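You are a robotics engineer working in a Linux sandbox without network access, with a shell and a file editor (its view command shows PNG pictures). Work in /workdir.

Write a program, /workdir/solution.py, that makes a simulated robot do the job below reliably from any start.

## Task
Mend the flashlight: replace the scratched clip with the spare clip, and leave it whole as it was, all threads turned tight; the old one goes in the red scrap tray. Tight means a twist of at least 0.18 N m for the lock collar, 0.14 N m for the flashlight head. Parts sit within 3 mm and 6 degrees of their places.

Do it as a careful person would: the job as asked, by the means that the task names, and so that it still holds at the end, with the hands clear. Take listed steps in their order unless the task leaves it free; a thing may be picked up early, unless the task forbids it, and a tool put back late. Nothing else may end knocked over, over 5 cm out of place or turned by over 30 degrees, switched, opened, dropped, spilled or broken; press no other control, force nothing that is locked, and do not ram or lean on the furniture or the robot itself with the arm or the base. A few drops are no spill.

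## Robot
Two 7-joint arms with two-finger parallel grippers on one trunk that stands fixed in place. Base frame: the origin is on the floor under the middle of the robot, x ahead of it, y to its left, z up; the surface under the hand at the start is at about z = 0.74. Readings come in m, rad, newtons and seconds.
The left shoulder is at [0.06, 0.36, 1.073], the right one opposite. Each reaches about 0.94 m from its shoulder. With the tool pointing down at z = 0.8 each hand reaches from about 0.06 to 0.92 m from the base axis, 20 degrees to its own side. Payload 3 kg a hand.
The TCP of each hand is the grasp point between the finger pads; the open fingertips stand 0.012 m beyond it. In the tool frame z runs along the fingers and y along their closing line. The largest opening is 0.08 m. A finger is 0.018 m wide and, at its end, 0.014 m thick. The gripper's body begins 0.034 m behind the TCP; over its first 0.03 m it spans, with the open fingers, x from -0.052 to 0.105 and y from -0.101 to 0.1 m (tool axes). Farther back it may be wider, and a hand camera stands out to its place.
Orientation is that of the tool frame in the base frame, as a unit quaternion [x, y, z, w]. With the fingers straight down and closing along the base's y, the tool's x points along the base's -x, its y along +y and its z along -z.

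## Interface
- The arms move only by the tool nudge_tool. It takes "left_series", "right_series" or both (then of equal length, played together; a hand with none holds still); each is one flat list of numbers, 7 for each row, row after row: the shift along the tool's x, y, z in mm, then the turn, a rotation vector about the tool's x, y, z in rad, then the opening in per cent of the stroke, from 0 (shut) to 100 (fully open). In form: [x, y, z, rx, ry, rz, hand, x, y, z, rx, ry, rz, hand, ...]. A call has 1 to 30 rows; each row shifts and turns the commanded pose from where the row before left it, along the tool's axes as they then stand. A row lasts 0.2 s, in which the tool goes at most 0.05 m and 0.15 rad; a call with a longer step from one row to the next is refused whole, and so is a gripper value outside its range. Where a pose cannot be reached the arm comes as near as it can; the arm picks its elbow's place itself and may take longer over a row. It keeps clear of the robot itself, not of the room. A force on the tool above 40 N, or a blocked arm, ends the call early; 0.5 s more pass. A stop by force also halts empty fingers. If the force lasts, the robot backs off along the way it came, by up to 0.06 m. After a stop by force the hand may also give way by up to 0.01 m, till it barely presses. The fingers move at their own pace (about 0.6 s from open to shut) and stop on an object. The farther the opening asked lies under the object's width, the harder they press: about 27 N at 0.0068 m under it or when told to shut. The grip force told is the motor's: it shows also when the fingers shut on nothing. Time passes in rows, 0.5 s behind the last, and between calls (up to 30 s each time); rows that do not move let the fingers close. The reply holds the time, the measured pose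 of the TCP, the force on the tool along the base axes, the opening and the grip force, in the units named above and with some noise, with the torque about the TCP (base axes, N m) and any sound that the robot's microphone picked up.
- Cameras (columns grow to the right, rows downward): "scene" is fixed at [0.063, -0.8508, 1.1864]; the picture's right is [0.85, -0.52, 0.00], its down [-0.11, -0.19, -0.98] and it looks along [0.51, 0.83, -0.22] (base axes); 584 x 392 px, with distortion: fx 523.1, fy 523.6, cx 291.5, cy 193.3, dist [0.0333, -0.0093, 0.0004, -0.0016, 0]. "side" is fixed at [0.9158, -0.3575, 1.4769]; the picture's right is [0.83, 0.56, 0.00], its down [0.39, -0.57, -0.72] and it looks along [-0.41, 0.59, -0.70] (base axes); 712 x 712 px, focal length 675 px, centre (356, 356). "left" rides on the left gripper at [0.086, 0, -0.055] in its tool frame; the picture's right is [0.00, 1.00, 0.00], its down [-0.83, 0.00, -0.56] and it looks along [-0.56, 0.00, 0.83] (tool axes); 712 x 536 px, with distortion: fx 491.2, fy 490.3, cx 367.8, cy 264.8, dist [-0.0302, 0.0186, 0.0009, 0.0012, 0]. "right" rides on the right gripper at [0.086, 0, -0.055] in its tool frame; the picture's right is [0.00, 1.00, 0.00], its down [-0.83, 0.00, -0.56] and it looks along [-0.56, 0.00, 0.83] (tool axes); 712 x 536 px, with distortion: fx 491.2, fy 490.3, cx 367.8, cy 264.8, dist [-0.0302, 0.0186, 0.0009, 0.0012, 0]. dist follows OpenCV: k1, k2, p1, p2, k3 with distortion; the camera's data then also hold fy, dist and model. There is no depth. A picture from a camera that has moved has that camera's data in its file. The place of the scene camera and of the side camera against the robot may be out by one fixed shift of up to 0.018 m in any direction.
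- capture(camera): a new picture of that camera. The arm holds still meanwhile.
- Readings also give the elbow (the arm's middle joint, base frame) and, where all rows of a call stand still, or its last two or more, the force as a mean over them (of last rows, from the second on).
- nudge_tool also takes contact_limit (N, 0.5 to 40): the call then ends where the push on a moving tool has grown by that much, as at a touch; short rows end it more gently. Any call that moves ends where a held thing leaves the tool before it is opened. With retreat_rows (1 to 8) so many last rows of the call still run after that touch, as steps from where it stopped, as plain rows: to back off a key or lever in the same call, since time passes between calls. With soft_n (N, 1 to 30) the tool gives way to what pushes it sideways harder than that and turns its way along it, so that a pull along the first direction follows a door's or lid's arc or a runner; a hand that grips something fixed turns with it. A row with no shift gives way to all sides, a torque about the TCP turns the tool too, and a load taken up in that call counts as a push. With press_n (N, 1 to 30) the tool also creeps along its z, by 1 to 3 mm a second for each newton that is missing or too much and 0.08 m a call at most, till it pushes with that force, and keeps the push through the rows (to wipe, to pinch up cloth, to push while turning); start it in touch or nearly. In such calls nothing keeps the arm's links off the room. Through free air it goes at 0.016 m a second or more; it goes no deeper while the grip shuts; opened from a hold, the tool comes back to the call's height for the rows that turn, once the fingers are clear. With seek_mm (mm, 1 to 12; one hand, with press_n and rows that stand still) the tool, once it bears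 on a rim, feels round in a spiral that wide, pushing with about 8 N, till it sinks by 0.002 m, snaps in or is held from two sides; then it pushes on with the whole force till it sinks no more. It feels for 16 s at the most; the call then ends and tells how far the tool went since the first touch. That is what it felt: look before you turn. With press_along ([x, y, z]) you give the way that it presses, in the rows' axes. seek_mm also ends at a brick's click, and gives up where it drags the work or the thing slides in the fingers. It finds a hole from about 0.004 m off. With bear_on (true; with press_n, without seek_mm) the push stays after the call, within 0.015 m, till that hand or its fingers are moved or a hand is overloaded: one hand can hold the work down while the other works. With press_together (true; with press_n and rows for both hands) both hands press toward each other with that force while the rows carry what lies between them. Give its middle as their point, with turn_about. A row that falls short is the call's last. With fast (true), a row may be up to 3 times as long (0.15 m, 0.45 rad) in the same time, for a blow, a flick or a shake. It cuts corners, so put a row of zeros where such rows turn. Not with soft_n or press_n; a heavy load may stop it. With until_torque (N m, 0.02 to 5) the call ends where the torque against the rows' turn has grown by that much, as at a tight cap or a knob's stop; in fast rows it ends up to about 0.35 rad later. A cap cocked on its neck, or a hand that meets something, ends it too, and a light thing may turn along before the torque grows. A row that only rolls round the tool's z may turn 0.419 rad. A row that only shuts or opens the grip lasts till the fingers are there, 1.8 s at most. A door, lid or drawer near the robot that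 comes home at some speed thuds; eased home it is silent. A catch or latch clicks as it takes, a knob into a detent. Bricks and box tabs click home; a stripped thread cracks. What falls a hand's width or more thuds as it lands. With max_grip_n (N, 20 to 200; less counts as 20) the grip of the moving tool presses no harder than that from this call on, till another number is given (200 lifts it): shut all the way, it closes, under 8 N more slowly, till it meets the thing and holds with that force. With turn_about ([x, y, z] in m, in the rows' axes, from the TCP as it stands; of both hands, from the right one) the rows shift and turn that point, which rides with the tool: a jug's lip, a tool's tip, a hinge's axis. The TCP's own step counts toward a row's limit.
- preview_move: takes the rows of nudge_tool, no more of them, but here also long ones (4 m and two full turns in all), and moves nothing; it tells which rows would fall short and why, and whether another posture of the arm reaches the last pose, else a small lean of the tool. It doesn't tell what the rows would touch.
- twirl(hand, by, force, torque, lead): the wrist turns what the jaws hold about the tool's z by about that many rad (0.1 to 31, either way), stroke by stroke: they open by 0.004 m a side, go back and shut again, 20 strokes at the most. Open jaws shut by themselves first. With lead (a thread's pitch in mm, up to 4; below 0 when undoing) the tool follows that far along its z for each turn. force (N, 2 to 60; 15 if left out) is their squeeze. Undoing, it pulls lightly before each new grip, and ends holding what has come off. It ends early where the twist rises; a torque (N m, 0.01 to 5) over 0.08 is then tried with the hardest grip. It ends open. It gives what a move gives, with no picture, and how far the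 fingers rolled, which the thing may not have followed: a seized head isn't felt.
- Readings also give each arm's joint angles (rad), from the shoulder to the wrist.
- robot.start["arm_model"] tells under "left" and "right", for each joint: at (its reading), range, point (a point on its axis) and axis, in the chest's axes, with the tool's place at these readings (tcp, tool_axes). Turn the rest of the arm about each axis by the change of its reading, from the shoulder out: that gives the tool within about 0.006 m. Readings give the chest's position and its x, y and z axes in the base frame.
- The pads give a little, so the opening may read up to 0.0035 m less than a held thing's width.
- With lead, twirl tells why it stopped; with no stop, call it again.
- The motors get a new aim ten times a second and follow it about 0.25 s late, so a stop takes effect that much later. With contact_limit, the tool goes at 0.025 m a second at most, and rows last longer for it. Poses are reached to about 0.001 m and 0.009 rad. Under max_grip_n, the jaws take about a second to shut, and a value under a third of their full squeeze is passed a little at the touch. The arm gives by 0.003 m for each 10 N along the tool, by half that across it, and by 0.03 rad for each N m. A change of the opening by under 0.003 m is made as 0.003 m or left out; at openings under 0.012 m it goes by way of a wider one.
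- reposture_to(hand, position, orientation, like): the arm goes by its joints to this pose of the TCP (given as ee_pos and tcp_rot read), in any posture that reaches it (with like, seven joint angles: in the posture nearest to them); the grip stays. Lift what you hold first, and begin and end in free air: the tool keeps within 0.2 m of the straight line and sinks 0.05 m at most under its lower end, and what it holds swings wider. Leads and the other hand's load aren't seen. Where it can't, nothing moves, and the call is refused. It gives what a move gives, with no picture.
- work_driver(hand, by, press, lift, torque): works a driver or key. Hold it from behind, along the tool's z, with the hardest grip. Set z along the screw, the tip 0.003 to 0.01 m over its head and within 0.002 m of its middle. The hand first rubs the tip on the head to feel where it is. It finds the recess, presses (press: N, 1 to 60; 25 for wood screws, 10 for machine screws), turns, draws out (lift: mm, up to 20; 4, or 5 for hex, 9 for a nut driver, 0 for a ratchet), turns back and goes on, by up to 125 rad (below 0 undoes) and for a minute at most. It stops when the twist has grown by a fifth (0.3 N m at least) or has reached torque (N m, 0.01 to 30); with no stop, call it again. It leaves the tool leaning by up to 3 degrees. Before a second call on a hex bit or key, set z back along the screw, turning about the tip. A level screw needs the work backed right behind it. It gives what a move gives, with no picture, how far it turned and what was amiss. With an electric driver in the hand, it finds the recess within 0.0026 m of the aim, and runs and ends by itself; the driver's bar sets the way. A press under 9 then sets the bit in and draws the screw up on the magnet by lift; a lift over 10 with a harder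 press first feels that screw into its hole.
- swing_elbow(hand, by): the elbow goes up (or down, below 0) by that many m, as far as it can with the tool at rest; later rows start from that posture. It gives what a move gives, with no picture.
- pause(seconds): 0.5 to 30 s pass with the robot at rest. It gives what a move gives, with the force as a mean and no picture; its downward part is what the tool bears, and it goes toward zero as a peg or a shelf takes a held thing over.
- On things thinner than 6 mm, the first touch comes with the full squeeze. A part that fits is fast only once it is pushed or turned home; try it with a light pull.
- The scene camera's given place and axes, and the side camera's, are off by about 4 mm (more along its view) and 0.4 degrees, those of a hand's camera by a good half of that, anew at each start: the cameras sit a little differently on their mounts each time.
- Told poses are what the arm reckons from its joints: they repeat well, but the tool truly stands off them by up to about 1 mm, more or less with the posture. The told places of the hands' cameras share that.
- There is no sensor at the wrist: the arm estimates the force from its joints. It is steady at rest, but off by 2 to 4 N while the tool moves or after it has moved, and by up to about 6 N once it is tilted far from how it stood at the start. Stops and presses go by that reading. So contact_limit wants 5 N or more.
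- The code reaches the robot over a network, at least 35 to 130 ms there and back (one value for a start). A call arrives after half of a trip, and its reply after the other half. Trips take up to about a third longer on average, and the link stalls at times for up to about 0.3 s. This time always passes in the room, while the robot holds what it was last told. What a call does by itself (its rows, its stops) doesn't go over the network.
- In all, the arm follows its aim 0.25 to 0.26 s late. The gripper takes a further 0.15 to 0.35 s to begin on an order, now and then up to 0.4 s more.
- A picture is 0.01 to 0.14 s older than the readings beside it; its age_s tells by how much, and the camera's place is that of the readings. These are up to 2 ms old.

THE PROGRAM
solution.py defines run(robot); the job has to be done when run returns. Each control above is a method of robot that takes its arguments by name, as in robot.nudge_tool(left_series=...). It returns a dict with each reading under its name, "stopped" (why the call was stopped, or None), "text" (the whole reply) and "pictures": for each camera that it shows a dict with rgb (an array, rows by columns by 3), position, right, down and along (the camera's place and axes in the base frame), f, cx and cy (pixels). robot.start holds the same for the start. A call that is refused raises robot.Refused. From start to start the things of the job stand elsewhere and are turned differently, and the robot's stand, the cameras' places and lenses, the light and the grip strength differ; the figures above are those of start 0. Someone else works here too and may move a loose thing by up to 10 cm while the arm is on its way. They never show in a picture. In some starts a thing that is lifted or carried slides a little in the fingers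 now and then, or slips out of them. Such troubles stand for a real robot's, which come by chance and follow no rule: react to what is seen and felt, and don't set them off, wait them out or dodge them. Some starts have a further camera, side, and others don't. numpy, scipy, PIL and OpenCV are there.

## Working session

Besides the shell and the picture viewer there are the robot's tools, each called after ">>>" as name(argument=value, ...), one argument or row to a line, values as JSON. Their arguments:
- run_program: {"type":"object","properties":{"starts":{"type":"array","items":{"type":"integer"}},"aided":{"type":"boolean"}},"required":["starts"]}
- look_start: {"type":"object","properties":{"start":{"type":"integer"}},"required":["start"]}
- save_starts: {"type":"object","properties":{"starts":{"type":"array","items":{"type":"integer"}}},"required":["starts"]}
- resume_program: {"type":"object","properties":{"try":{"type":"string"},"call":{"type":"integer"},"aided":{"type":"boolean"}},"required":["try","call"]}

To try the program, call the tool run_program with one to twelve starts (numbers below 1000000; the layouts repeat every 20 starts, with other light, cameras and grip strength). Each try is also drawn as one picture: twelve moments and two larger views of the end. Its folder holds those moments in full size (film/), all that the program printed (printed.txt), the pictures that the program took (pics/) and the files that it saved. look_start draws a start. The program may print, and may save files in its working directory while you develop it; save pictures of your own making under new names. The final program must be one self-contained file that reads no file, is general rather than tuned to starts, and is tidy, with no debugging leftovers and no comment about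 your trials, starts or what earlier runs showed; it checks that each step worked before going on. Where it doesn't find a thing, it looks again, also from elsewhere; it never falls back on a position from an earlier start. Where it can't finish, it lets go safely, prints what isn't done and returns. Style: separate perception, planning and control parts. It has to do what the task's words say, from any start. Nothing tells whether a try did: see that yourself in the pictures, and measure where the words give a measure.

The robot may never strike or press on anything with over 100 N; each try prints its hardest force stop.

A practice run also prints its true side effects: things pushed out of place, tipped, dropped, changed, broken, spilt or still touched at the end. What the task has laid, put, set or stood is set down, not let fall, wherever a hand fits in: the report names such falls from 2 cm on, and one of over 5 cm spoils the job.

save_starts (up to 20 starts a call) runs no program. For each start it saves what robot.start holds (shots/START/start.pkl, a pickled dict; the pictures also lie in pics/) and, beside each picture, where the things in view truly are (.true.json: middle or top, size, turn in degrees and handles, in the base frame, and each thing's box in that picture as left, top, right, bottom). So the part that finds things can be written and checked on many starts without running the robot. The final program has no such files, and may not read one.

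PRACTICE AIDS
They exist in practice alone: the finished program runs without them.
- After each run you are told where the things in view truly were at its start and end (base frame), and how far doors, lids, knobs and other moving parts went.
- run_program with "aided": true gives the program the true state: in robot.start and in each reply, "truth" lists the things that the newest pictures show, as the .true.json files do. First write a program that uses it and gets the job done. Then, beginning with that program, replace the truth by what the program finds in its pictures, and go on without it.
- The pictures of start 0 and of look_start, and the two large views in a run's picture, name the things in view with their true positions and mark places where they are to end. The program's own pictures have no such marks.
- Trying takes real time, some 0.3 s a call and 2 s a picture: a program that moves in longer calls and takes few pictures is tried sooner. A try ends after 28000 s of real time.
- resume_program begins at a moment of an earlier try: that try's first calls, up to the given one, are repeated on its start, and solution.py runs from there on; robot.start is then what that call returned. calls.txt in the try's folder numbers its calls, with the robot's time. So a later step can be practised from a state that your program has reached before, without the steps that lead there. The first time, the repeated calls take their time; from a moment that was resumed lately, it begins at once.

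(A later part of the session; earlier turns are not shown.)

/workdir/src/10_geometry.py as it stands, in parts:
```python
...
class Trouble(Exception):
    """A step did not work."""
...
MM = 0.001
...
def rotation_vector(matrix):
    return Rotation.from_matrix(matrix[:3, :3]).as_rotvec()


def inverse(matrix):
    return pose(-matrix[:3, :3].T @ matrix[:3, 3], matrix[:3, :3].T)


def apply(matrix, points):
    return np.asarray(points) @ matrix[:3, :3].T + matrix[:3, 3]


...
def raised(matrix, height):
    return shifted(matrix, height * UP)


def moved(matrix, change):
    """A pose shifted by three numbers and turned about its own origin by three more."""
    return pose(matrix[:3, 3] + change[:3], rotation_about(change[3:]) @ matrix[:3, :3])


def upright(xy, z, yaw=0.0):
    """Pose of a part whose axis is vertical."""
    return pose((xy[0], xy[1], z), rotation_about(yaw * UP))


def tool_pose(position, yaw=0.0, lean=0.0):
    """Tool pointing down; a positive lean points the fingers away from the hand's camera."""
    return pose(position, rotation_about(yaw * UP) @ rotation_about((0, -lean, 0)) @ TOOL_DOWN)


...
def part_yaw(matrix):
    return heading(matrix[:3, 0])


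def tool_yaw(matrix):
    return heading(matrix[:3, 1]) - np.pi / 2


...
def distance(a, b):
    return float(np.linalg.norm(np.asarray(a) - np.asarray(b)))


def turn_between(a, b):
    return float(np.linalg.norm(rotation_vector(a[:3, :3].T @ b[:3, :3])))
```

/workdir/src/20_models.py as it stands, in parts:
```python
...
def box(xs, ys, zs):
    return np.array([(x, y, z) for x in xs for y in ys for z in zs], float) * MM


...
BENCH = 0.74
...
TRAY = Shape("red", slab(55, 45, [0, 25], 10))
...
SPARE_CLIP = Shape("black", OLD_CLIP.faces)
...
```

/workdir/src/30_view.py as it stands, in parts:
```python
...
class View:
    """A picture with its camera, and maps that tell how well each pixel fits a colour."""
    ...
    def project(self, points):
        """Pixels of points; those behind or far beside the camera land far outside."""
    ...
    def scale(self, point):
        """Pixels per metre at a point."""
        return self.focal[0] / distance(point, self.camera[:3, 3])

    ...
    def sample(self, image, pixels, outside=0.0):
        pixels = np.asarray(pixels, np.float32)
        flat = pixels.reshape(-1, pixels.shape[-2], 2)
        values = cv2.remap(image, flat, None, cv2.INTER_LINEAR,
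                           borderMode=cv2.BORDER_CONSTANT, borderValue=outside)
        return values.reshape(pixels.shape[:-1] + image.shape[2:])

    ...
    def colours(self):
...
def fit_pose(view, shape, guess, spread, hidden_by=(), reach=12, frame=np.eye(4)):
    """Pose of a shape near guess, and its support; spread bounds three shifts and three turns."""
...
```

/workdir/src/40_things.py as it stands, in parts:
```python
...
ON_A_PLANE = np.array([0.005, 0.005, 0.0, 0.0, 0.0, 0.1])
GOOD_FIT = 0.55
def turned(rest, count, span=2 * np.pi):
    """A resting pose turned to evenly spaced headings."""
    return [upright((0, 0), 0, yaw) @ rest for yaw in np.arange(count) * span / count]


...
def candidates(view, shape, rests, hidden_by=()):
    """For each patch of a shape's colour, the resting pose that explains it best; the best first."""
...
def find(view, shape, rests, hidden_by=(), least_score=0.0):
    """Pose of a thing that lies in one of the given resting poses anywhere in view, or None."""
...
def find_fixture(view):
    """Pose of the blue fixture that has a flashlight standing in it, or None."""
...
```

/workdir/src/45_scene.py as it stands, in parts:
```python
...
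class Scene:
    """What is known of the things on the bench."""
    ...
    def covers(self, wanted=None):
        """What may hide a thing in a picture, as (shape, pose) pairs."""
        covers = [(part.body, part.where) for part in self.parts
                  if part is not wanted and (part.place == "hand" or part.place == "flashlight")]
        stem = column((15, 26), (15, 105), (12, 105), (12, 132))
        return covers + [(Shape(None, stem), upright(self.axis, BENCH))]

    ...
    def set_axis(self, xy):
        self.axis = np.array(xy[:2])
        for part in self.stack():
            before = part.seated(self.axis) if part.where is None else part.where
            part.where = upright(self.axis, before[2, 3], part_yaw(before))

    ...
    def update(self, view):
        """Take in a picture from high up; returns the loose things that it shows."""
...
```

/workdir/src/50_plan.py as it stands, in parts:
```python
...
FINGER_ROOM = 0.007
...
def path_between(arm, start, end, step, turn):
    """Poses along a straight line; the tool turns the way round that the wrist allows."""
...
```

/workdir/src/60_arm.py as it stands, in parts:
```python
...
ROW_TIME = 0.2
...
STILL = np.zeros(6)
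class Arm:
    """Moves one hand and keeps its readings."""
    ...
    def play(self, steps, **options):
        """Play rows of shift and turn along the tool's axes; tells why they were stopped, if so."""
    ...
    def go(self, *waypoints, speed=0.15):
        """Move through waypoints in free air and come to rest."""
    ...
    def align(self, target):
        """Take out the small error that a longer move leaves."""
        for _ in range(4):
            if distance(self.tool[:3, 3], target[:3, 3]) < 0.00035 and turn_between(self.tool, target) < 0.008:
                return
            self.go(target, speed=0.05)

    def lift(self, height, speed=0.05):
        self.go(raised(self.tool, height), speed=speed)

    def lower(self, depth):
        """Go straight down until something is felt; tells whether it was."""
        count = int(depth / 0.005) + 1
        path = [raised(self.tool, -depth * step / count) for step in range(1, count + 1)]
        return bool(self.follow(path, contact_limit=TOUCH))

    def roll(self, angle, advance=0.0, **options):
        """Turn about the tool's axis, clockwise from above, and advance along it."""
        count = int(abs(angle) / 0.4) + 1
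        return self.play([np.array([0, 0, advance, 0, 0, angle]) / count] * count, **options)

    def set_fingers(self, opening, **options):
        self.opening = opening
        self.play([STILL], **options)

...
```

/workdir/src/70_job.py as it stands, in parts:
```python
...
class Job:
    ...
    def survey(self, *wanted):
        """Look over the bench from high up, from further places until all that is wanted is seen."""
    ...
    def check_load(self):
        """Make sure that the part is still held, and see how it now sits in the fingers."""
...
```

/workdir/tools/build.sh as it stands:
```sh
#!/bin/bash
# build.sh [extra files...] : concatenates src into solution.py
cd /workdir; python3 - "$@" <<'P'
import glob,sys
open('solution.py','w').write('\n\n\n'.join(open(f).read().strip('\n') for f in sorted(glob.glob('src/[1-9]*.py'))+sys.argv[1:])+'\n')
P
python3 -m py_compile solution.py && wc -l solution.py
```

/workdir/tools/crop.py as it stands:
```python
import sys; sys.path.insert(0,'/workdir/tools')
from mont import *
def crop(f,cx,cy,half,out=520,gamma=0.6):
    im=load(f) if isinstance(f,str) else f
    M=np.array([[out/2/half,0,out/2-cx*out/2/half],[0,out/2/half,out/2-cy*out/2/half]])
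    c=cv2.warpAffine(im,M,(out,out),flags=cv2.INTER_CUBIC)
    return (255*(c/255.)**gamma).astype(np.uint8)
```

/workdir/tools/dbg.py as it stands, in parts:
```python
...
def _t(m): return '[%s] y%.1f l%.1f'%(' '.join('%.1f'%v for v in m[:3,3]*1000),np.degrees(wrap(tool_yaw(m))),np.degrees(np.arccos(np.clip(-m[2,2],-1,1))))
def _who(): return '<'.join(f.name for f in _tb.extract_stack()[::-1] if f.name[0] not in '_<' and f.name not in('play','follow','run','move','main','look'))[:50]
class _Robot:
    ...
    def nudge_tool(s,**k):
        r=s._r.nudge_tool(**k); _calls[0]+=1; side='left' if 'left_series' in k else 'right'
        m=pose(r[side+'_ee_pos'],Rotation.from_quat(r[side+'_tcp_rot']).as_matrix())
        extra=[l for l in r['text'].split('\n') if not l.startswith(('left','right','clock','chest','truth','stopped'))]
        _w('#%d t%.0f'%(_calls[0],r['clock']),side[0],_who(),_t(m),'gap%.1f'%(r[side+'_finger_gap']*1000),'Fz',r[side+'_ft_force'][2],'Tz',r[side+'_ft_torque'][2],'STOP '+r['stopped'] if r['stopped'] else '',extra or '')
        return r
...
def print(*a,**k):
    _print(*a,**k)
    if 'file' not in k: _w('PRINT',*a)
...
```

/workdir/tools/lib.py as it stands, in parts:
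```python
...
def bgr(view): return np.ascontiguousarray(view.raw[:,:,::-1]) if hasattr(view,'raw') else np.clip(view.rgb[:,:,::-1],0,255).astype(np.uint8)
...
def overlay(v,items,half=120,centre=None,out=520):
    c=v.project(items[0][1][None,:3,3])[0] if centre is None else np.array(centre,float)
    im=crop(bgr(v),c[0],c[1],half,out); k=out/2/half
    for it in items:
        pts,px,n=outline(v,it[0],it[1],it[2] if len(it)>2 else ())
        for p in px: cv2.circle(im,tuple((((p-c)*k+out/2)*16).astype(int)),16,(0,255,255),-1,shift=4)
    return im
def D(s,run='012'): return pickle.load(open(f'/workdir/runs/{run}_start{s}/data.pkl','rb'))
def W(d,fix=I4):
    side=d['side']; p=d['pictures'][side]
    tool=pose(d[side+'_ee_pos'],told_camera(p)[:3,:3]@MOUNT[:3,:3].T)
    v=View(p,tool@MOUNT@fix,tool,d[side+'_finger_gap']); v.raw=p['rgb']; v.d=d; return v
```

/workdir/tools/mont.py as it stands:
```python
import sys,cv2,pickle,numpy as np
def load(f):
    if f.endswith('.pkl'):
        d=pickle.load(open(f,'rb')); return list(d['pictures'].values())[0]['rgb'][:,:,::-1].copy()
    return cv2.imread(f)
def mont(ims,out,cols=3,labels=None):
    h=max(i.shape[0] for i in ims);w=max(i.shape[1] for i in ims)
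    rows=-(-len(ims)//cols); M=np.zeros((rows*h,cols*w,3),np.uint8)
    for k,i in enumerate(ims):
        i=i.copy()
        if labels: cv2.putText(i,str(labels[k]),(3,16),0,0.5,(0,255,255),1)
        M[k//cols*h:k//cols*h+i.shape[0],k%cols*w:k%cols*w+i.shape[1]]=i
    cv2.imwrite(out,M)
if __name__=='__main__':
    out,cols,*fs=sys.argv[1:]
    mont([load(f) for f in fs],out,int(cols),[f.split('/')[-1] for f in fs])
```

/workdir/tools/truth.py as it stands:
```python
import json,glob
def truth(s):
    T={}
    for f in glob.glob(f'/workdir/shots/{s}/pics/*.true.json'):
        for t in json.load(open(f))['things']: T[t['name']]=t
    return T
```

```bash
cd /workdir; sed -i 's/nudge_tool<//' runs/014_start0/log.txt; cut -c1-210 runs/014_start0/log.txt | awk 'NR<=45 || NR>=75'
```

```text
#1 t3 r go<travel<stand_aside<use<find_flashlig [400.0 -420.3 1119.7] y0.0 l0.1 gap80.0 Fz 0.2 Tz 0.07  
#2 t6 l go<travel<find_flashlight [570.1 40.3 1119.5] y-0.1 l14.5 gap80.0 Fz 0.2 Tz -0.26  
      look v001 #3 find_flashlight 
      find_part ('spare clip', '[731.4 42.1 816.0] y-22.0 t0.0')
      find_tray [608.1 20.6 740.0] y90.0 t0.0
#4 t10 l go<travel<calibrate<use<find_flashlight [703.5 171.1 971.2] y52.4 l0.1 gap80.0 Fz 0.4 Tz -0.08  
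      look v002 #5 calibrate<use<find_flashlight 
#6 t13 l go<travel<calibrate<use<find_flashlight [703.7 171.4 936.8] y-16.0 l0.3 gap80.0 Fz 0.0 Tz -0.08  
      look v003 #7 calibrate<use<find_flashlight 
#8 t17 l go<travel<calibrate<use<find_flashlight [703.5 170.7 970.8] y-85.3 l0.2 gap80.0 Fz 0.4 Tz -0.13  
      look v004 #9 calibrate<use<find_flashlight 
#10 t20 l go<travel<calibrate<use<find_flashlight [703.4 170.6 935.4] y-153.8 l0.2 gap80.0 Fz 0.7 Tz -0.06  
      look v005 #11 calibrate<use<find_flashlight 
      calibrate (array([-0.1,  1.7,  0.7]), array([-0.2, -0.8, -0.3]), 0.89)
      measure_headings (True, array([ 0.5, -0.5]))
#12 t27 l go<travel<survey<take [615.3 139.4 1115.7] y-0.1 l14.3 gap80.0 Fz -0.1 Tz -0.18  
      look v006 #13 survey<take 
      find_part ('spare clip', '[733.5 41.0 816.0] y-22.6 t0.0')
      find_tray [610.0 20.5 740.0] y89.9 t0.0
#14 t34 l go<travel<look_down_on<inspect<grip_top [703.7 169.2 955.8] y-154.1 l0.5 gap80.0 Fz 0.8 Tz -0.12  
      look v007 #15 look_down_on<inspect<grip_top<unscrew<take 
      measure_axis (True, array([704.5, 169.8]))
#16 t36 l go<travel<close_on<grip_top<unscrew<tak [704.8 169.3 934.7] y-154.0 l0.4 gap54.0 Fz -0.1 Tz -0.18  
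#17 t39 l lower<close_on<grip_top<unscrew<take [705.2 169.7 892.5] y-154.1 l0.4 gap54.0 Fz 0.0 Tz 0.08  
#18 t40 l go<align<close_on<grip_top<unscrew<take [704.3 170.0 889.4] y-153.7 l0.3 gap54.0 Fz 1.2 Tz -0.06  
#19 t41 l go<align<close_on<grip_top<unscrew<take [704.3 170.0 890.2] y-153.7 l0.4 gap54.0 Fz 0.4 Tz -0.02  
#20 t42 l go<align<close_on<grip_top<unscrew<take [705.2 169.5 890.2] y-154.2 l0.4 gap54.0 Fz -0.2 Tz -0.05  
#21 t43 l go<align<close_on<grip_top<unscrew<take [703.8 169.4 890.4] y-153.9 l0.4 gap54.0 Fz -0.3 Tz -0.34  
#22 t45 l set_fingers<close_on<grip_top<unscrew<t [703.8 169.4 890.5] y-153.9 l0.4 gap40.1 Fz -0.4 Tz -0.32  
#23 t47 l roll<unscrew<take [703.6 170.4 891.1] y26.3 l0.4 gap40.0 Fz 0.6 Tz -0.29  
#24 t48 l set_fingers<regrip<unscrew<take [704.0 169.7 890.9] y26.3 l0.3 gap53.8 Fz 0.9 Tz -0.24  
#25 t50 l roll<regrip<unscrew<take [704.2 170.2 890.1] y-154.0 l0.3 gap53.8 Fz -2.4 Tz -0.2  
#26 t52 l regrip<unscrew<take [703.3 170.4 889.6] y-153.8 l0.3 gap54.0 Fz 0.0 Tz -0.09  
#27 t54 l go<align<regrip<unscrew<take [705.7 169.2 892.3] y-153.8 l0.3 gap54.0 Fz 0.3 Tz -0.12  
#28 t55 l go<align<regrip<unscrew<take [704.0 169.9 891.1] y-153.8 l0.2 gap54.0 Fz -0.7 Tz 0.0  
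#29 t56 l go<align<regrip<unscrew<take [704.1 169.9 891.2] y-153.8 l0.2 gap54.0 Fz -0.6 Tz -0.02  
#30 t58 l go<align<regrip<unscrew<take [704.8 170.0 891.0] y-153.3 l0.5 gap54.0 Fz -0.2 Tz -0.22  
#31 t59 l set_fingers<regrip<unscrew<take [704.8 170.1 891.0] y-153.3 l0.4 gap40.0 Fz -0.1 Tz -0.24  
#32 t61 l roll<unscrew<take [704.9 170.1 891.5] y26.6 l0.1 gap40.0 Fz -0.3 Tz -0.08  
#33 t62 l set_fingers<regrip<unscrew<take [704.8 169.7 891.5] y26.6 l0.2 gap54.0 Fz -0.3 Tz -0.11  
#34 t64 l roll<regrip<unscrew<take [704.5 169.7 891.3] y-153.9 l0.3 gap54.0 Fz 0.5 Tz 0.03  
#35 t65 l regrip<unscrew<take [704.7 169.6 891.6] y-153.4 l0.3 gap54.0 Fz 0.0 Tz 0.01  
#36 t67 l set_fingers<regrip<unscrew<take [704.7 169.6 891.6] y-153.4 l0.3 gap40.0 Fz 0.0 Tz 0.0  
#37 t69 l roll<unscrew<take [705.2 170.0 892.2] y26.8 l0.2 gap40.0 Fz 0.5 Tz -0.06  
#38 t70 l set_fingers<regrip<unscrew<take [705.2 169.9 892.2] y26.7 l0.1 gap54.0 Fz 0.5 Tz -0.08  
#68 t112 l go<align<regrip<unscrew<take [703.8 169.7 893.8] y-153.7 l0.1 gap54.0 Fz 0.2 Tz -0.05  
#69 t114 l go<align<regrip<unscrew<take [704.9 170.2 893.8] y-153.7 l0.1 gap54.0 Fz 0.6 Tz -0.03  
#70 t115 l go<align<regrip<unscrew<take [704.9 170.1 893.8] y-153.1 l0.5 gap54.0 Fz 1.4 Tz -0.1  
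#71 t116 l go<align<regrip<unscrew<take [704.5 169.2 893.7] y-153.7 l0.1 gap54.0 Fz 0.6 Tz -0.04  
#72 t118 l set_fingers<regrip<unscrew<take [704.4 169.2 893.6] y-153.7 l0.1 gap40.0 Fz 0.6 Tz -0.04  
#73 t120 l roll<unscrew<take [704.1 170.0 894.5] y26.7 l0.5 gap40.0 Fz 1.1 Tz -0.12  
#74 t122 l go<lift<comes_off<unscrew<take [703.9 169.6 902.5] y26.5 l0.2 gap40.0 Fz -3.8 Tz -0.17  
      look v008 #75 comes_off<unscrew<take 
#76 t123 l go<lift<comes_off<unscrew<take [704.0 169.7 894.5] y26.5 l0.3 gap40.0 Fz -2.1 Tz -0.1  
      comes_off False
#77 t124 l set_fingers<regrip<unscrew<take [704.3 169.5 895.0] y26.5 l0.3 gap54.0 Fz -0.3 Tz -0.09  
#78 t126 l roll<regrip<unscrew<take [704.0 169.2 894.7] y-153.8 l0.2 gap54.0 Fz -0.1 Tz -0.1  
#79 t127 l regrip<unscrew<take [704.1 169.0 894.7] y-153.5 l0.2 gap54.0 Fz 0.0 Tz -0.18  
#80 t128 l go<align<regrip<unscrew<take [704.4 170.2 894.9] y-153.4 l0.2 gap54.0 Fz 0.0 Tz -0.26  
#81 t130 l go<align<regrip<unscrew<take [704.5 170.2 894.8] y-153.5 l0.5 gap54.0 Fz 0.5 Tz -0.15  
#82 t131 l go<align<regrip<unscrew<take [704.9 169.2 894.4] y-153.5 l0.2 gap54.0 Fz 0.8 Tz -0.22  
#83 t132 l go<align<regrip<unscrew<take [704.0 169.5 894.2] y-153.5 l0.2 gap54.0 Fz 1.0 Tz -0.24  
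#84 t134 l set_fingers<regrip<unscrew<take [704.1 169.6 894.2] y-153.5 l0.1 gap40.0 Fz 0.3 Tz 0.06  
#85 t136 l roll<unscrew<take [704.6 170.4 894.5] y26.5 l0.3 gap40.0 Fz -1.5 Tz -0.04  
#86 t137 l go<lift<comes_off<unscrew<take [704.2 169.8 902.9] y26.4 l0.3 gap40.0 Fz -0.9 Tz -0.1  
      look v009 #87 comes_off<unscrew<take 
      comes_off True
#88 t139 l go<lift<unscrew<take [704.1 170.0 915.0] y26.4 l0.3 gap40.0 Fz -0.8 Tz -0.1  
#89 t144 l go<travel<put_on_bench [704.8 280.1 827.3] y-93.7 l0.3 gap40.0 Fz -0.3 Tz -0.03  
      look v010 #90 check_load<put_on_bench flashlight head [0.705, 0.281, 0.823] y-28.0 t0
      measure_grasp top sup 1.00 change mm [0.3 0.  0.3] deg [-0.  -1.1 -0. ] -> [704.8 280.5 800.0] y60.3 t0.8
#91 t146 l go<travel<put_on_bench [704.3 279.0 807.2] y-94.1 l0.9 gap40.0 Fz 0.1 Tz -0.13  
#92 t149 l lower<land<put_on_bench [704.9 279.4 768.5] y-94.1 l0.9 gap40.0 Fz 0.1 Tz 0.03 STOP stopped in row 10 (left hand): the force on the tool changed by as much as was asked; the commanded pose now lies o
#93 t150 l set_fingers<land<put_on_bench [704.4 278.6 768.5] y-94.1 l0.9 gap54.0 Fz 0.4 Tz -0.03  
#94 t152 l go<lift<land<put_on_bench [704.8 278.8 813.6] y-94.1 l0.9 gap54.0 Fz 0.4 Tz -0.13  
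#95 t156 l go<travel<survey<take [615.3 138.6 1114.7] y-0.1 l14.7 gap54.0 Fz -0.2 Tz -0.12  
      look v011 #96 survey<take 
      find_part ('top', '[705.4 280.1 740.0] y0.6 t0.0')
      find_part ('spare clip', '[689.6 265.1 816.0] y-105.1 t0.0')
      find_tray [610.1 20.3 740.0] y89.9 t0.0
      plan_pick ('lanyard ring', 'left', '[0.0 0.0 13.5] y62.0 l0.0')
#97 t160 l go<travel<look_down_on<inspect<take [705.6 170.2 926.4] y62.5 l0.1 gap54.0 Fz 0.5 Tz -0.09  
      look v012 #98 look_down_on<inspect<take 
      measure_axis (True, array([705.1, 169.9]))
      measure_seated ('lanyard ring', '[705.1 169.9 857.1] y0.5 t0.0')
#99 t162 l go<travel<close_on<take [705.0 169.7 915.9] y62.5 l0.1 gap47.0 Fz 0.7 Tz -0.08  
#100 t165 l lower<close_on<take [705.0 169.8 872.2] y62.5 l0.1 gap47.0 Fz 0.7 Tz -0.05  
#101 t167 l go<align<close_on<take [705.1 169.7 871.0] y62.5 l0.1 gap47.0 Fz 0.3 Tz -0.14  
#102 t168 l go<align<close_on<take [705.1 169.7 870.9] y62.5 l0.1 gap47.0 Fz 0.4 Tz -0.14  
#103 t170 l set_fingers<close_on<take [704.9 169.8 870.3] y62.5 l0.4 gap33.4 Fz -0.1 Tz -0.12  
#104 t172 l go<lift<take [705.0 169.7 896.9] y62.5 l0.4 gap33.4 Fz -1.2 Tz -0.23  
#105 t175 l go<travel<put_on_bench [550.0 211.2 814.5] y62.0 l0.3 gap33.4 Fz 0.4 Tz 0.01  
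      look v013 #106 check_load<put_on_bench lanyard ring [0.55, 0.206, 0.804] y-90.0 t1
      measure_grasp lanyard ring sup 0.98 change mm [-0.5  0.  -0.3] deg [-0.   0.1 -0.6] -> [550.1 211.7 801.3] y0.7 t0.4
#107 t177 l go<travel<put_on_bench [550.1 210.6 793.1] y61.5 l0.2 gap33.4 Fz -0.2 Tz -0.04  
#108 t180 l lower<land<put_on_bench [550.1 210.8 752.8] y61.5 l0.1 gap33.2 Fz 0.7 Tz 0.0 STOP stopped in row 10 (left hand): the force on the tool changed by as much as was asked; the commanded pose now lies on
#109 t181 l set_fingers<land<put_on_bench [550.2 210.8 752.7] y61.5 l0.1 gap47.2 Fz 0.8 Tz 0.0  
#110 t182 l go<lift<land<put_on_bench [550.3 211.1 798.3] y61.5 l0.2 gap47.2 Fz -0.2 Tz -0.19  
#111 t186 l go<travel<survey<take [614.9 139.9 1114.9] y0.0 l14.3 gap47.2 Fz 2.0 Tz -0.06  
      look v014 #112 survey<take 
      find_part ('top', '[705.3 280.2 740.0] y-0.3 t0.0')
      find_part ('lanyard ring', '[550.4 211.1 740.0] y1.2 t0.0')
      find_part ('spare clip', '[689.5 265.3 816.0] y-105.1 t0.0')
      find_tray [610.2 20.3 740.0] y89.9 t0.0
      plan_pick ('grip ring', 'left', '[0.0 0.0 13.5] y0.0 l0.0')
#113 t189 l go<travel<look_down_on<inspect<take [705.2 169.7 925.5] y-0.1 l0.1 gap47.2 Fz 1.2 Tz -0.04  
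      look v015 #114 look_down_on<inspect<take 
      measure_axis (True, array([705. , 169.9]))
      measure_seated ('grip ring', '[705.0 170.0 848.7] y-0.1 t0.0')
#115 t191 l go<travel<close_on<take [704.9 169.8 907.4] y-0.2 l0.1 gap56.2 Fz -0.5 Tz -0.15  
#116 t194 l lower<close_on<take [704.5 170.0 864.1] y-0.1 l0.1 gap56.2 Fz 1.6 Tz -0.04  
#117 t195 l go<align<close_on<take [705.2 169.6 863.0] y-0.1 l0.1 gap56.2 Fz 1.5 Tz -0.05  
#118 t196 l go<align<close_on<take [705.5 170.7 862.1] y-0.1 l0.1 gap56.2 Fz 0.9 Tz -0.1  
#119 t197 l go<align<close_on<take [705.0 169.9 861.9] y-0.1 l0.4 gap56.2 Fz 0.4 Tz -0.04  
#120 t198 l go<align<close_on<take [705.0 170.0 861.9] y-0.1 l0.4 gap56.2 Fz 0.5 Tz -0.03  
#121 t200 l set_fingers<close_on<take [704.9 169.8 861.7] y-0.1 l0.3 gap42.2 Fz 0.8 Tz -0.04  
#122 t202 l go<lift<take [704.8 169.5 897.1] y-0.1 l0.3 gap42.2 Fz 0.9 Tz -0.13  
#123 t205 l go<travel<put_on_bench [705.4 10.9 831.8] y0.0 l0.2 gap42.2 Fz 3.0 Tz -0.18 STOP stopped in row 13 (left hand): the force on the tool passed its limit at 56 N (the readings are from after the stop);
PRINT Trying again: the left arm was stopped: stopped in row 13 (left hand): the force on the tool passed its limit at 56 N (the readings are from after the stop); the commanded pose is now the measured one.
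#124 t207 l go<lift<back_off [704.9 10.3 891.8] y0.0 l0.3 gap42.2 Fz 0.0 Tz -0.05  ['stops so far: 1, the hardest at 56 N']
#125 t209 l go<travel<put_on_bench [706.2 9.7 830.7] y0.7 l1.5 gap42.2 Fz 30.0 Tz 0.55  ['stops so far: 1, the hardest at 56 N']
PRINT Trying again: the left arm fell short of its aim.
#126 t212 l go<lift<back_off [706.2 11.0 873.7] y-0.1 l0.0 gap42.2 Fz -0.7 Tz -0.04  ['stops so far: 1, the hardest at 56 N']
PRINT Stopped: the left arm fell short of its aim. Not done: take off the grip ring; lay the scratched clip in the tray; fit the spare clip; put back the grip ring; put back the lanyard ring; put back the top; 
```

```bash
cd /workdir && cat > tools/e3.py <<'P'
def run(robot):
    import pickle
    arm=Arm(robot,'left'); out=[]
    for yaw in (0,-2.6):
        arm.go(tool_pose((0.66,0.17,1.0),yaw),speed=0.2)
        aim=arm.tool
        def step(s,tag):
            nonlocal aim
            arm.play([s,STILL]); aim=aim@moved(np.eye(4),s)
            out.append((tag,aim.copy(),arm.tool,arm.reading['left_joint angles']))
        for i in range(3): step(STILL,'still')
        for ax in (0,1):
            for sg in (1,-1):
                for i in range(7): step(np.eye(6)[ax]*sg*0.0003,'xy'[ax]+'%+d'%sg)
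        for i in range(8): step(np.eye(6)[2]*0.002,'z')
        for i in range(3): step(STILL,'still')
    pickle.dump(out,open('out.pkl','wb'))
P
tools/build.sh tools/e3.py
```

```text
1424 solution.py
```

>>> run_program(
  starts=[0],
  aided=true,
)

```text
start 0: the program ran to its end; ended at 90 s after 86 calls; force stops 0; side effects: none; picture: runs/015_start0/film.png
truly, at the start (base frame, m): flashlight barrel middle [0.705, 0.17, 0.809], turned -90.0 degrees; spare clip middle [0.731, 0.042, 0.79], turned -112.0 degrees; grip ring middle [0.705, 0.17, 0.853], turned -90.0 degrees; lanyard ring middle [0.705, 0.165, 0.86], turned -90.0 degrees; lamp module middle [0.705, 0.17, 0.879], turned -90.0 degrees; lock collar middle [0.705, 0.17, 0.871], turned -90.0 degrees; flashlight head middle [0.705, 0.17, 0.887], turned -90.0 degrees; scratched clip middle [0.703, 0.17, 0.819], turned -90.0 degrees; red scrap tray top [0.61, 0.02, 0.744], turned -90.0 degrees; scrap tray middle [0.61, 0.02, 0.752], turned -90.0 degrees; clip peg middle [0.733, 0.041, 0.781], turned -112.0 degrees; plinth middle [0.83, -0.225, 0.754], turned -97.0 degrees
truly, at the end (base frame, m): flashlight barrel middle [0.705, 0.17, 0.809], turned -90.0 degrees; spare clip middle [0.731, 0.042, 0.79], turned -112.0 degrees; grip ring middle [0.705, 0.17, 0.853], turned -90.0 degrees; lanyard ring middle [0.705, 0.165, 0.86], turned -90.0 degrees; lamp module middle [0.705, 0.17, 0.879], turned -90.0 degrees; lock collar middle [0.705, 0.17, 0.871], turned -90.0 degrees; flashlight head middle [0.705, 0.17, 0.887], turned -90.0 degrees; scratched clip middle [0.703, 0.17, 0.819], turned -90.0 degrees; red scrap tray top [0.61, 0.02, 0.744], turned -90.0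 degrees; clip peg middle [0.733, 0.041, 0.781], turned -112.0 degrees; scrap tray middle [0.61, 0.02, 0.752], turned -90.0 degrees; leaflet middle [0.911, 0.063, 0.873], turned -91.0 degrees; plinth middle [0.83, -0.225, 0.754], turned -97.0 degrees
```

```bash
cd /workdir/tools && python3 - <<'P'
from lib import *
out=pickle.load(open(sorted(glob.glob('../runs/*/out.pkl'))[-1],'rb'))
for i,(tag,aim,tool,q) in enumerate(out):
    e=inverse(aim)@tool
    print('%-5s'%tag,' '.join('%5.2f'%v for v in e[:3,3]*1000),'|',' '.join('%4.0f'%v for v in rotation_vector(e)*1000),'|',' '.join('%d'%round(v*1000) for v in (np.array(q)-out[max(i-1,0)][3])))
P
```

```text
still -0.10  0.30 -0.10 |    0   -2    0 | 0 0 0 0 0 0 0
still  0.00  0.30 -0.10 |    0   -2    0 | 0 0 0 0 0 0 0
still -0.10  0.30 -0.10 |    0   -2    0 | 0 0 0 0 0 0 0
x+1   -0.30  0.30 -0.10 |    0   -2    0 | 0 0 0 0 0 0 0
x+1   -0.60  0.20 -0.10 |    0   -2    0 | 0 0 0 0 0 0 0
x+1   -1.00  0.30 -0.10 |    0   -2    0 | 0 0 0 0 0 0 0
x+1   -0.30  0.20  0.40 |    0   -2    0 | 0 -2 0 5 0 -1 0
x+1   -0.70  0.20  0.30 |    0   -2    0 | 0 0 0 0 2 0 0
x+1   -1.00  0.20  0.30 |    0   -2    0 | 0 0 0 0 0 0 0
x+1    0.10 -0.20  0.30 |    0   -2    0 | 0 -4 1 6 0 -2 0
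x-1    0.50 -0.10  0.40 |    0   -2    0 | 0 0 0 0 0 0 0
x-1   -0.80  0.30  0.20 |    0   -2    0 | 0 4 -1 -6 0 2 0
x-1   -0.50  0.30  0.10 |    0   -2    0 | 0 0 0 0 0 0 0
x-1   -0.20  0.30  0.20 |    0   -2    0 | 0 0 0 0 0 0 0
x-1   -0.40  0.00  0.10 |    0   -2    0 | 0 2 0 -3 -2 0 0
x-1   -0.10  0.10  0.10 |    0   -2    0 | 0 0 0 0 0 0 0
x-1    0.20  0.10  0.10 |    0   -2    0 | 0 0 0 0 0 0 0
y+1    0.20 -0.20  0.10 |    0   -2    0 | 0 0 0 0 0 0 0
y+1   -0.30  0.70  0.20 |    0   -2    0 | -2 1 0 -2 0 1 -2
y+1   -0.30  0.40  0.10 |    0   -2    0 | 0 -1 0 2 0 0 0
y+1   -0.30  0.10  0.10 |    0   -2    0 | 0 0 0 0 0 0 0
y+1   -0.30 -0.30  0.10 |    0   -2    0 | 0 0 0 0 0 0 0
y+1   -0.90  0.10  0.20 |    0   -2    0 | 0 1 0 -2 2 0 -1
y+1   -0.90 -0.30  0.20 |    0   -2    0 | 0 0 0 0 0 0 0
y-1   -0.90  0.00  0.10 |    0   -2    0 | 0 0 0 0 0 0 0
y-1   -0.90  0.30  0.10 |    0   -2    0 | 0 0 0 0 0 0 0
y-1   -0.20 -0.20 -0.00 |    0   -2    0 | 0 -1 0 2 -2 -1 1
y-1   -0.30  0.20  0.10 |    0   -2    0 | 0 0 0 0 0 1 0
y-1   -0.30  0.50  0.10 |    0   -2    0 | 0 0 0 0 0 0 0
y-1   -0.30  0.80  0.10 |    0   -2    0 | 0 0 0 0 0 0 0
y-1   -0.50 -0.50  0.40 |    0   -2    0 | 2 3 0 -4 0 0 2
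z     -0.50 -0.30  0.40 |    0    0    0 | 0 2 0 2 0 -5 0
z     -0.61 -0.50  0.30 |    0   -2    0 | 0 2 0 2 0 -3 0
z     -0.51 -0.40  0.60 |    0   -2    0 | 0 3 0 3 -2 -6 2
z     -0.52 -0.40  0.50 |    0   -2    0 | 0 2 0 2 0 -3 0
z     -0.52 -0.50  0.40 |    0   -2    0 | 2 2 0 2 0 -5 0
z     -0.52 -0.40 -0.50 |    0   -2    0 | 0 1 0 2 0 -2 0
z     -0.63 -0.20  0.10 |    0   -2    0 | 0 4 -2 1 -2 -5 0
z     -0.83 -0.30 -0.20 |    0   -2    0 | 0 2 0 2 0 -4 0
still -0.83 -0.40 -0.30 |    0   -2    0 | 0 0 0 0 0 0 0
still -0.83 -0.40 -0.30 |    0   -2    0 | 0 0 0 0 0 0 0
still -0.83 -0.40 -0.30 |    0   -2    0 | 0 0 0 0 0 0 0
still -0.00 -0.00 -0.10 |    0    0    0 | -302 15 333 -17 -129 42 -2513
still  0.00  0.00  0.00 |    0    0    0 | 0 0 0 0 0 0 0
still  0.00  0.00  0.00 |    0    0    0 | 0 0 0 0 0 0 0
x+1   -0.30 -0.00 -0.00 |    0    0    0 | 0 0 0 0 0 0 0
x+1   -0.60 -0.00 -0.00 |    0    0    0 | 0 0 0 0 0 0 0
x+1    0.11 -0.32  0.10 |    0    0    0 | 0 0 -2 0 0 0 -2
x+1   -0.32 -0.29  0.10 |    0    0    0 | 0 0 0 0 0 0 0
x+1   -0.62 -0.29  0.10 |    0    0    0 | 0 0 0 0 0 0 0
x+1   -0.51  0.19 -0.10 |    0    0    0 | 0 2 0 -4 0 2 2
x+1    0.18 -0.49 -0.10 |    0    0    0 | -2 2 0 -2 0 0 -2
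x-1    0.48 -0.49 -0.10 |    0    0    0 | 0 0 0 0 0 0 0
x-1   -0.28 -0.08 -0.20 |    0    0    0 | 2 -2 0 2 0 0 0
x-1    0.02 -0.08 -0.10 |    0    0    0 | 0 0 0 0 0 0 0
x-1    0.32 -0.08 -0.10 |    0    0    0 | 0 0 0 0 0 0 0
x-1   -0.28  0.43 -0.20 |    0    0    0 | 1 0 2 2 0 -2 2
x-1    0.08  0.34 -0.20 |    0    0    0 | 0 0 0 0 0 0 0
x-1   -0.10 -0.41 -0.20 |    0    0    0 | -1 -3 0 3 2 0 0
y+1   -0.10 -0.71 -0.10 |    0    0    0 | 0 0 0 0 0 0 0
y+1    0.24 -0.22 -0.20 |    0    0    0 | 1 3 0 -3 -2 0 0
y+1   -0.66 -0.01 -0.30 |    0    0    0 | 0 0 0 0 0 0 1
y+1   -0.66 -0.31 -0.20 |    0    0    0 | 0 0 0 0 0 0 0
y+1   -0.66 -0.61 -0.20 |    0    0    0 | 0 0 0 0 0 0 0
y+1    0.13 -0.08 -0.10 |    0    0    0 | 2 4 0 -4 -1 2 2
y+1    0.13 -0.38 -0.20 |    0    0    0 | 0 -2 0 0 0 0 0
y-1    0.13 -0.08 -0.10 |    0    0    0 | 0 0 0 0 0 0 0
y-1    0.13  0.22 -0.10 |    0    0    0 | 0 0 0 0 0 0 0
y-1   -0.38 -0.38 -0.40 |    0    0    0 | -2 -2 0 4 1 -2 -2
y-1   -0.38 -0.08 -0.30 |    0    0    0 | 0 0 0 0 0 0 0
y-1   -0.38  0.22 -0.30 |    0    0    0 | 0 0 0 0 0 0 0
y-1   -0.38  0.52 -0.30 |    0    0    0 | 0 0 0 0 0 0 0
y-1    0.00 -0.58  0.00 |    0    0    0 | -1 -3 0 3 2 -2 -1
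z      0.09 -0.53 -0.60 |    0    0    0 | 0 3 -2 2 -2 -1 0
z     -0.13 -0.55 -0.60 |    0    0    0 | 0 2 0 2 -1 -6 1
z     -0.09 -0.41 -0.50 |    0    0    0 | 1 2 0 2 -2 -3 0
z      0.14 -0.39 -0.60 |    0    0    0 | 0 3 -1 1 -2 -4 2
z     -0.13 -0.32 -0.60 |    0    0    0 | 0 2 0 2 -2 -5 0
z     -0.11 -0.54 -0.60 |    0    0    0 | 2 3 -2 4 -1 -3 2
z     -0.13 -0.32 -0.70 |    0    0    0 | 0 2 0 1 0 -6 2
z     -0.21 -0.37 -0.50 |    0    0    0 | 0 4 0 2 -2 -3 0
still -0.21 -0.37 -0.60 |    0    0    0 | 0 -2 0 0 0 0 0
still -0.21 -0.37 -0.60 |    0    0    0 | 0 2 0 0 0 0 0
still -0.21 -0.37 -0.60 |    0    0    0 | 0 0 0 0 0 0 0
```

```bash
cd /workdir/tools && grep -m1 "STOP" ../runs/014_start0/log.txt | cut -c120-600; cat >> lib.py <<'P'
def L(run,n):
    """view and scene from a logged picture"""
    d=pickle.load(open(glob.glob(f'/workdir/runs/{run}*/v{n:03d}.pkl')[0],'rb')); p=dict(d['pic']); p['rgb']=cv2.imdecode(p['rgb'],1)
    v=View(p,d['camera'],d['tool'],d['gap']); v.raw=p['rgb']; v.d=d; sc=Scene()
    for k,x in d['scene'].items(): setattr(sc,k,x)
    for part,(pl,w,h) in zip(sc.parts,d['parts']): part.place,part.where,part.home_yaw=pl,w,h
    return v,sc
P
python3 - <<'P'
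from lib import *
fixes=pickle.load(open('/workdir/view/fixes.pkl','rb')); ims=[]
for s in range(10):
    v=W(D(s)['over'],fixes[s]); sc=Scene(); sc.fixture=find_fixture(v); sc.set_axis(sc.fixture[:,3]); sc.update(v)
    px=v.project(apply(sc.spare.where,[(x,y,0.007) for x in(-.005,0,.005) for y in (-.005,0,.005)]))
    print(s,v.sample(v.colours['wood'],px).mean().round(2),[v.sample(t,px).mean().round(2) for t in v.tones])
    ims.append(overlay(v,[(SPARE_CLIP,sc.spare.where)],70,out=280))
v,sc=L('014',14); px=v.project(apply(sc.spare.where,[(x,y,0.007) for x in(-.005,0,.005) for y in (-.005,0,.005)]))
print('false',v.sample(v.colours['wood'],px).mean().round(2),[v.sample(t,px).mean().round(2) for t in v.tones])
ims.append(overlay(v,[(SPARE_CLIP,sc.spare.where)],70,out=280))
v,sc=L('014',10); ims.append(cv2.resize(bgr(v)[:,88:624],(280,280)))
cv2.imwrite('../view/a.png',np.vstack([np.hstack(ims[:6]),np.hstack(ims[6:])]))
P
```

```text
hand): the force on the tool changed by as much as was asked; the commanded pose now lies on the row's line, as far along as the tool got 
0 1.0 [np.float32(0.08), np.float32(0.08), np.float32(0.89)]
1 1.0 [np.float32(0.08), np.float32(0.1), np.float32(0.88)]
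2 1.0 [np.float32(0.08), np.float32(0.08), np.float32(0.84)]
3 1.0 [np.float32(0.09), np.float32(0.1), np.float32(0.88)]
4 1.0 [np.float32(0.09), np.float32(0.1), np.float32(0.89)]
5 1.0 [np.float32(0.09), np.float32(0.09), np.float32(0.91)]
6 1.0 [np.float32(0.06), np.float32(0.03), np.float32(1.09)]
7 1.0 [np.float32(0.08), np.float32(0.1), np.float32(0.91)]
8 1.0 [np.float32(0.08), np.float32(0.1), np.float32(0.87)]
9 1.0 [np.float32(0.08), np.float32(0.1), np.float32(0.86)]
false 0.12 [np.float32(-0.08), np.float32(-0.21), np.float32(0.24)]
```

View /workdir/view/a.png

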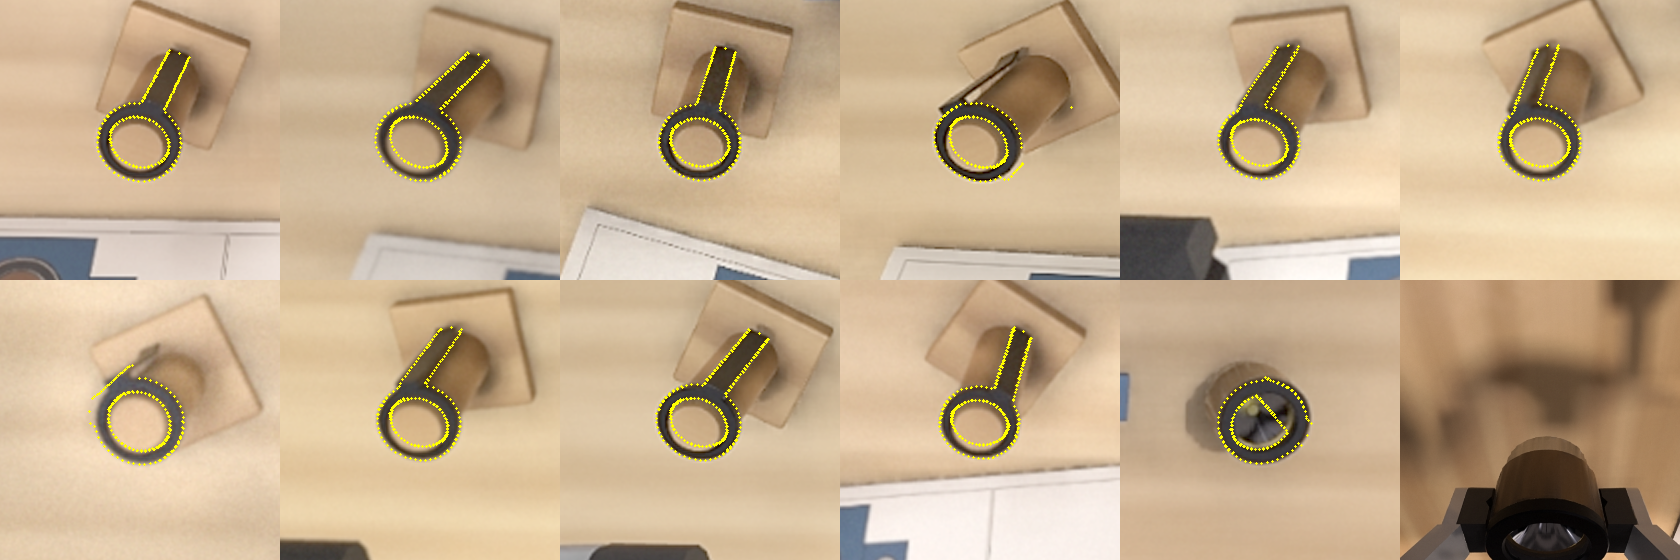

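```bash
cd /workdir && cat > tools/ed.py <<'P'
def ed(name,*pairs):
    import glob
    f=glob.glob(f'/workdir/src/{name}*.py')[0]; s=open(f).read()
    for a,b in zip(pairs[::2],pairs[1::2]):
        assert s.count(a)==1,(s.count(a),a)
        s=s.replace(a,b)
    open(f,'w').write(s)
P
cd tools && python3 - <<'P'
from ed import ed
ed('40','''def find(view, shape, rests, hidden_by=(), least_score=0.0):
    """Pose of a thing that lies in one of the given resting poses anywhere in view, or None."""
    for guess, score in candidates(view, shape, rests, hidden_by)[:3]:
        reach = np.clip(0.003 * view.scale(guess[:3, 3]), 6, 14)
        where, support = fit_pose(view, shape, guess, ON_A_PLANE, hidden_by, reach)
        if score > least_score and support > GOOD_FIT:
            return where
    return None
''','''def sightings_of(view, shape, rests, hidden_by=(), least_score=0.0):
    """Poses of what looks like a shape in one of the given resting poses; the best first."""
    for guess, score in candidates(view, shape, rests, hidden_by)[:4]:
        reach = np.clip(0.003 * view.scale(guess[:3, 3]), 6, 14)
        where, support = fit_pose(view, shape, guess, ON_A_PLANE, hidden_by, reach)
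        if score > least_score and support > GOOD_FIT:
            yield where


def has_wooden_core(view, where, height):
    """Tells the spare clip, which shows the peg in its middle, from the top with its reflector."""
    core = apply(where, box((-5, 0, 5), (-5, 0, 5), (height / MM,)))
    return view.sample(view.colours["wood"], view.project(core)).mean() > 0.6
''')
ed('45','''        covers = [(part.body, part.where) for part in self.parts
                  if part is not wanted and (part.place == "hand" or part.place == "flashlight")]
''','''        covers = [(part.body, part.where) for part in self.parts
                  if part is not wanted and part.place in ("hand", "flashlight")]
''','''        where = find(view, part.look, rests, self.covers(part), 0.42 if part is self.top else 0)
        if where is None:
            return False
        part.where = where
        if part.place == "peg":
            self.peg = upright(where[:, 3], BENCH, part_yaw(where))
        return True
''','''        for where in sightings_of(view, part.look, rests, self.covers(part), 0.42 if part is self.top else 0):
            if part is self.top and has_wooden_core(view, where, 0.038):
                continue
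            if part.place == "peg":
                if not has_wooden_core(view, where, 0.007):
                    continue
                self.peg = upright(where[:, 3], BENCH, part_yaw(where))
            part.where = upright(where[:, 3], height, part_yaw(part.where if part.is_round else where))
            return True
        return False
''','''        where = find(view, TRAY, turned(upright((0, 0), BENCH), 18, np.pi), self.covers())
        if where is not None:
            self.tray = where
        return where is not None
''','''        for self.tray in sightings_of(view, TRAY, turned(upright((0, 0), BENCH), 18, np.pi), self.covers()):
            return True
        return False
''')
ed('50','''    if part.is_round:
        return [(seat @ spin''','''    if part is scene.top:
        return [(seat @ spin''')
ed('60','''            path += path_between(self, start, end, speed * ROW_TIME, 0.13)
''','''            pace = min(speed, SINKING_SPEED) if end[2, 3] < min(start[2, 3] - 0.005, 1.0) else speed
            path += path_between(self, start, end, pace * ROW_TIME, 0.13)
''','''    def align(self, target):
        """Take out the small error that a longer move leaves."""
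        for _ in range(4):
            if distance(self.tool[:3, 3], target[:3, 3]) < 0.00035 and turn_between(self.tool, target) < 0.008:
                return
            self.go(target, speed=0.05)

''','','''TOUCH = 6.0
''','''TOUCH = 6.0
SINKING_SPEED = 0.09
''')
ed('70','''        if arm.lower(arm.tool[2, 3] - target[2, 3] - 0.002):
            raise Trouble(f"the fingers met something on their way to the {part.name}")
        arm.align(target)
''','''        if arm.lower(arm.tool[2, 3] - target[2, 3] - 0.003):
            raise Trouble(f"the fingers met something on their way to the {part.name}")
        arm.go(target)
''','''        if arm.lower(0.026):
            raise Trouble(f"the {part.name} met something above the neck")
        arm.align(raised(over @ self.grasp, 0.003))
        self.check_load()
        arm.align(raised(over @ self.grasp, 0.003))
''','''        if arm.lower(0.021):
            raise Trouble(f"the {part.name} met something above the neck")
        self.check_load()
        for height in (0.0055, 0.0025):
            arm.go(raised(over @ self.grasp, height))
''','''        before = arm.tool
        arm.set_fingers(top.width + 2 * FINGER_ROOM)
        if arm.roll(angle):
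            raise Trouble("the wrist was stopped")
        arm.play([STILL])
        arm.align(tool_pose((*self.scene.axis, before[2, 3]), tool_yaw(before) - angle))
''','''        arm.set_fingers(top.width + 2 * FINGER_ROOM)
        if arm.roll(angle):
            raise Trouble("the wrist was stopped")
''','''        arm.lift(max(min(0.06, 1.0 - arm.tool[2, 3]), 0))
''','''        arm.lift(max(min(0.06, 1.0 - arm.tool[2, 3]), 0))
        if self.held:
            self.survey()
''')
P
sed -i "s/if f.name\[0\] not in '_<' and f.name not in('play'/if f.name[0] not in '_<' and f.name not in('nudge_tool','go','play'/; s/'STOP '+r\['stopped'\] if/'STOP '+r['stopped'].split(': ',1)[-1][:60] if/" dbg.py; cd .. && tools/build.sh tools/dbg.py
```

```text
1456 solution.py
```

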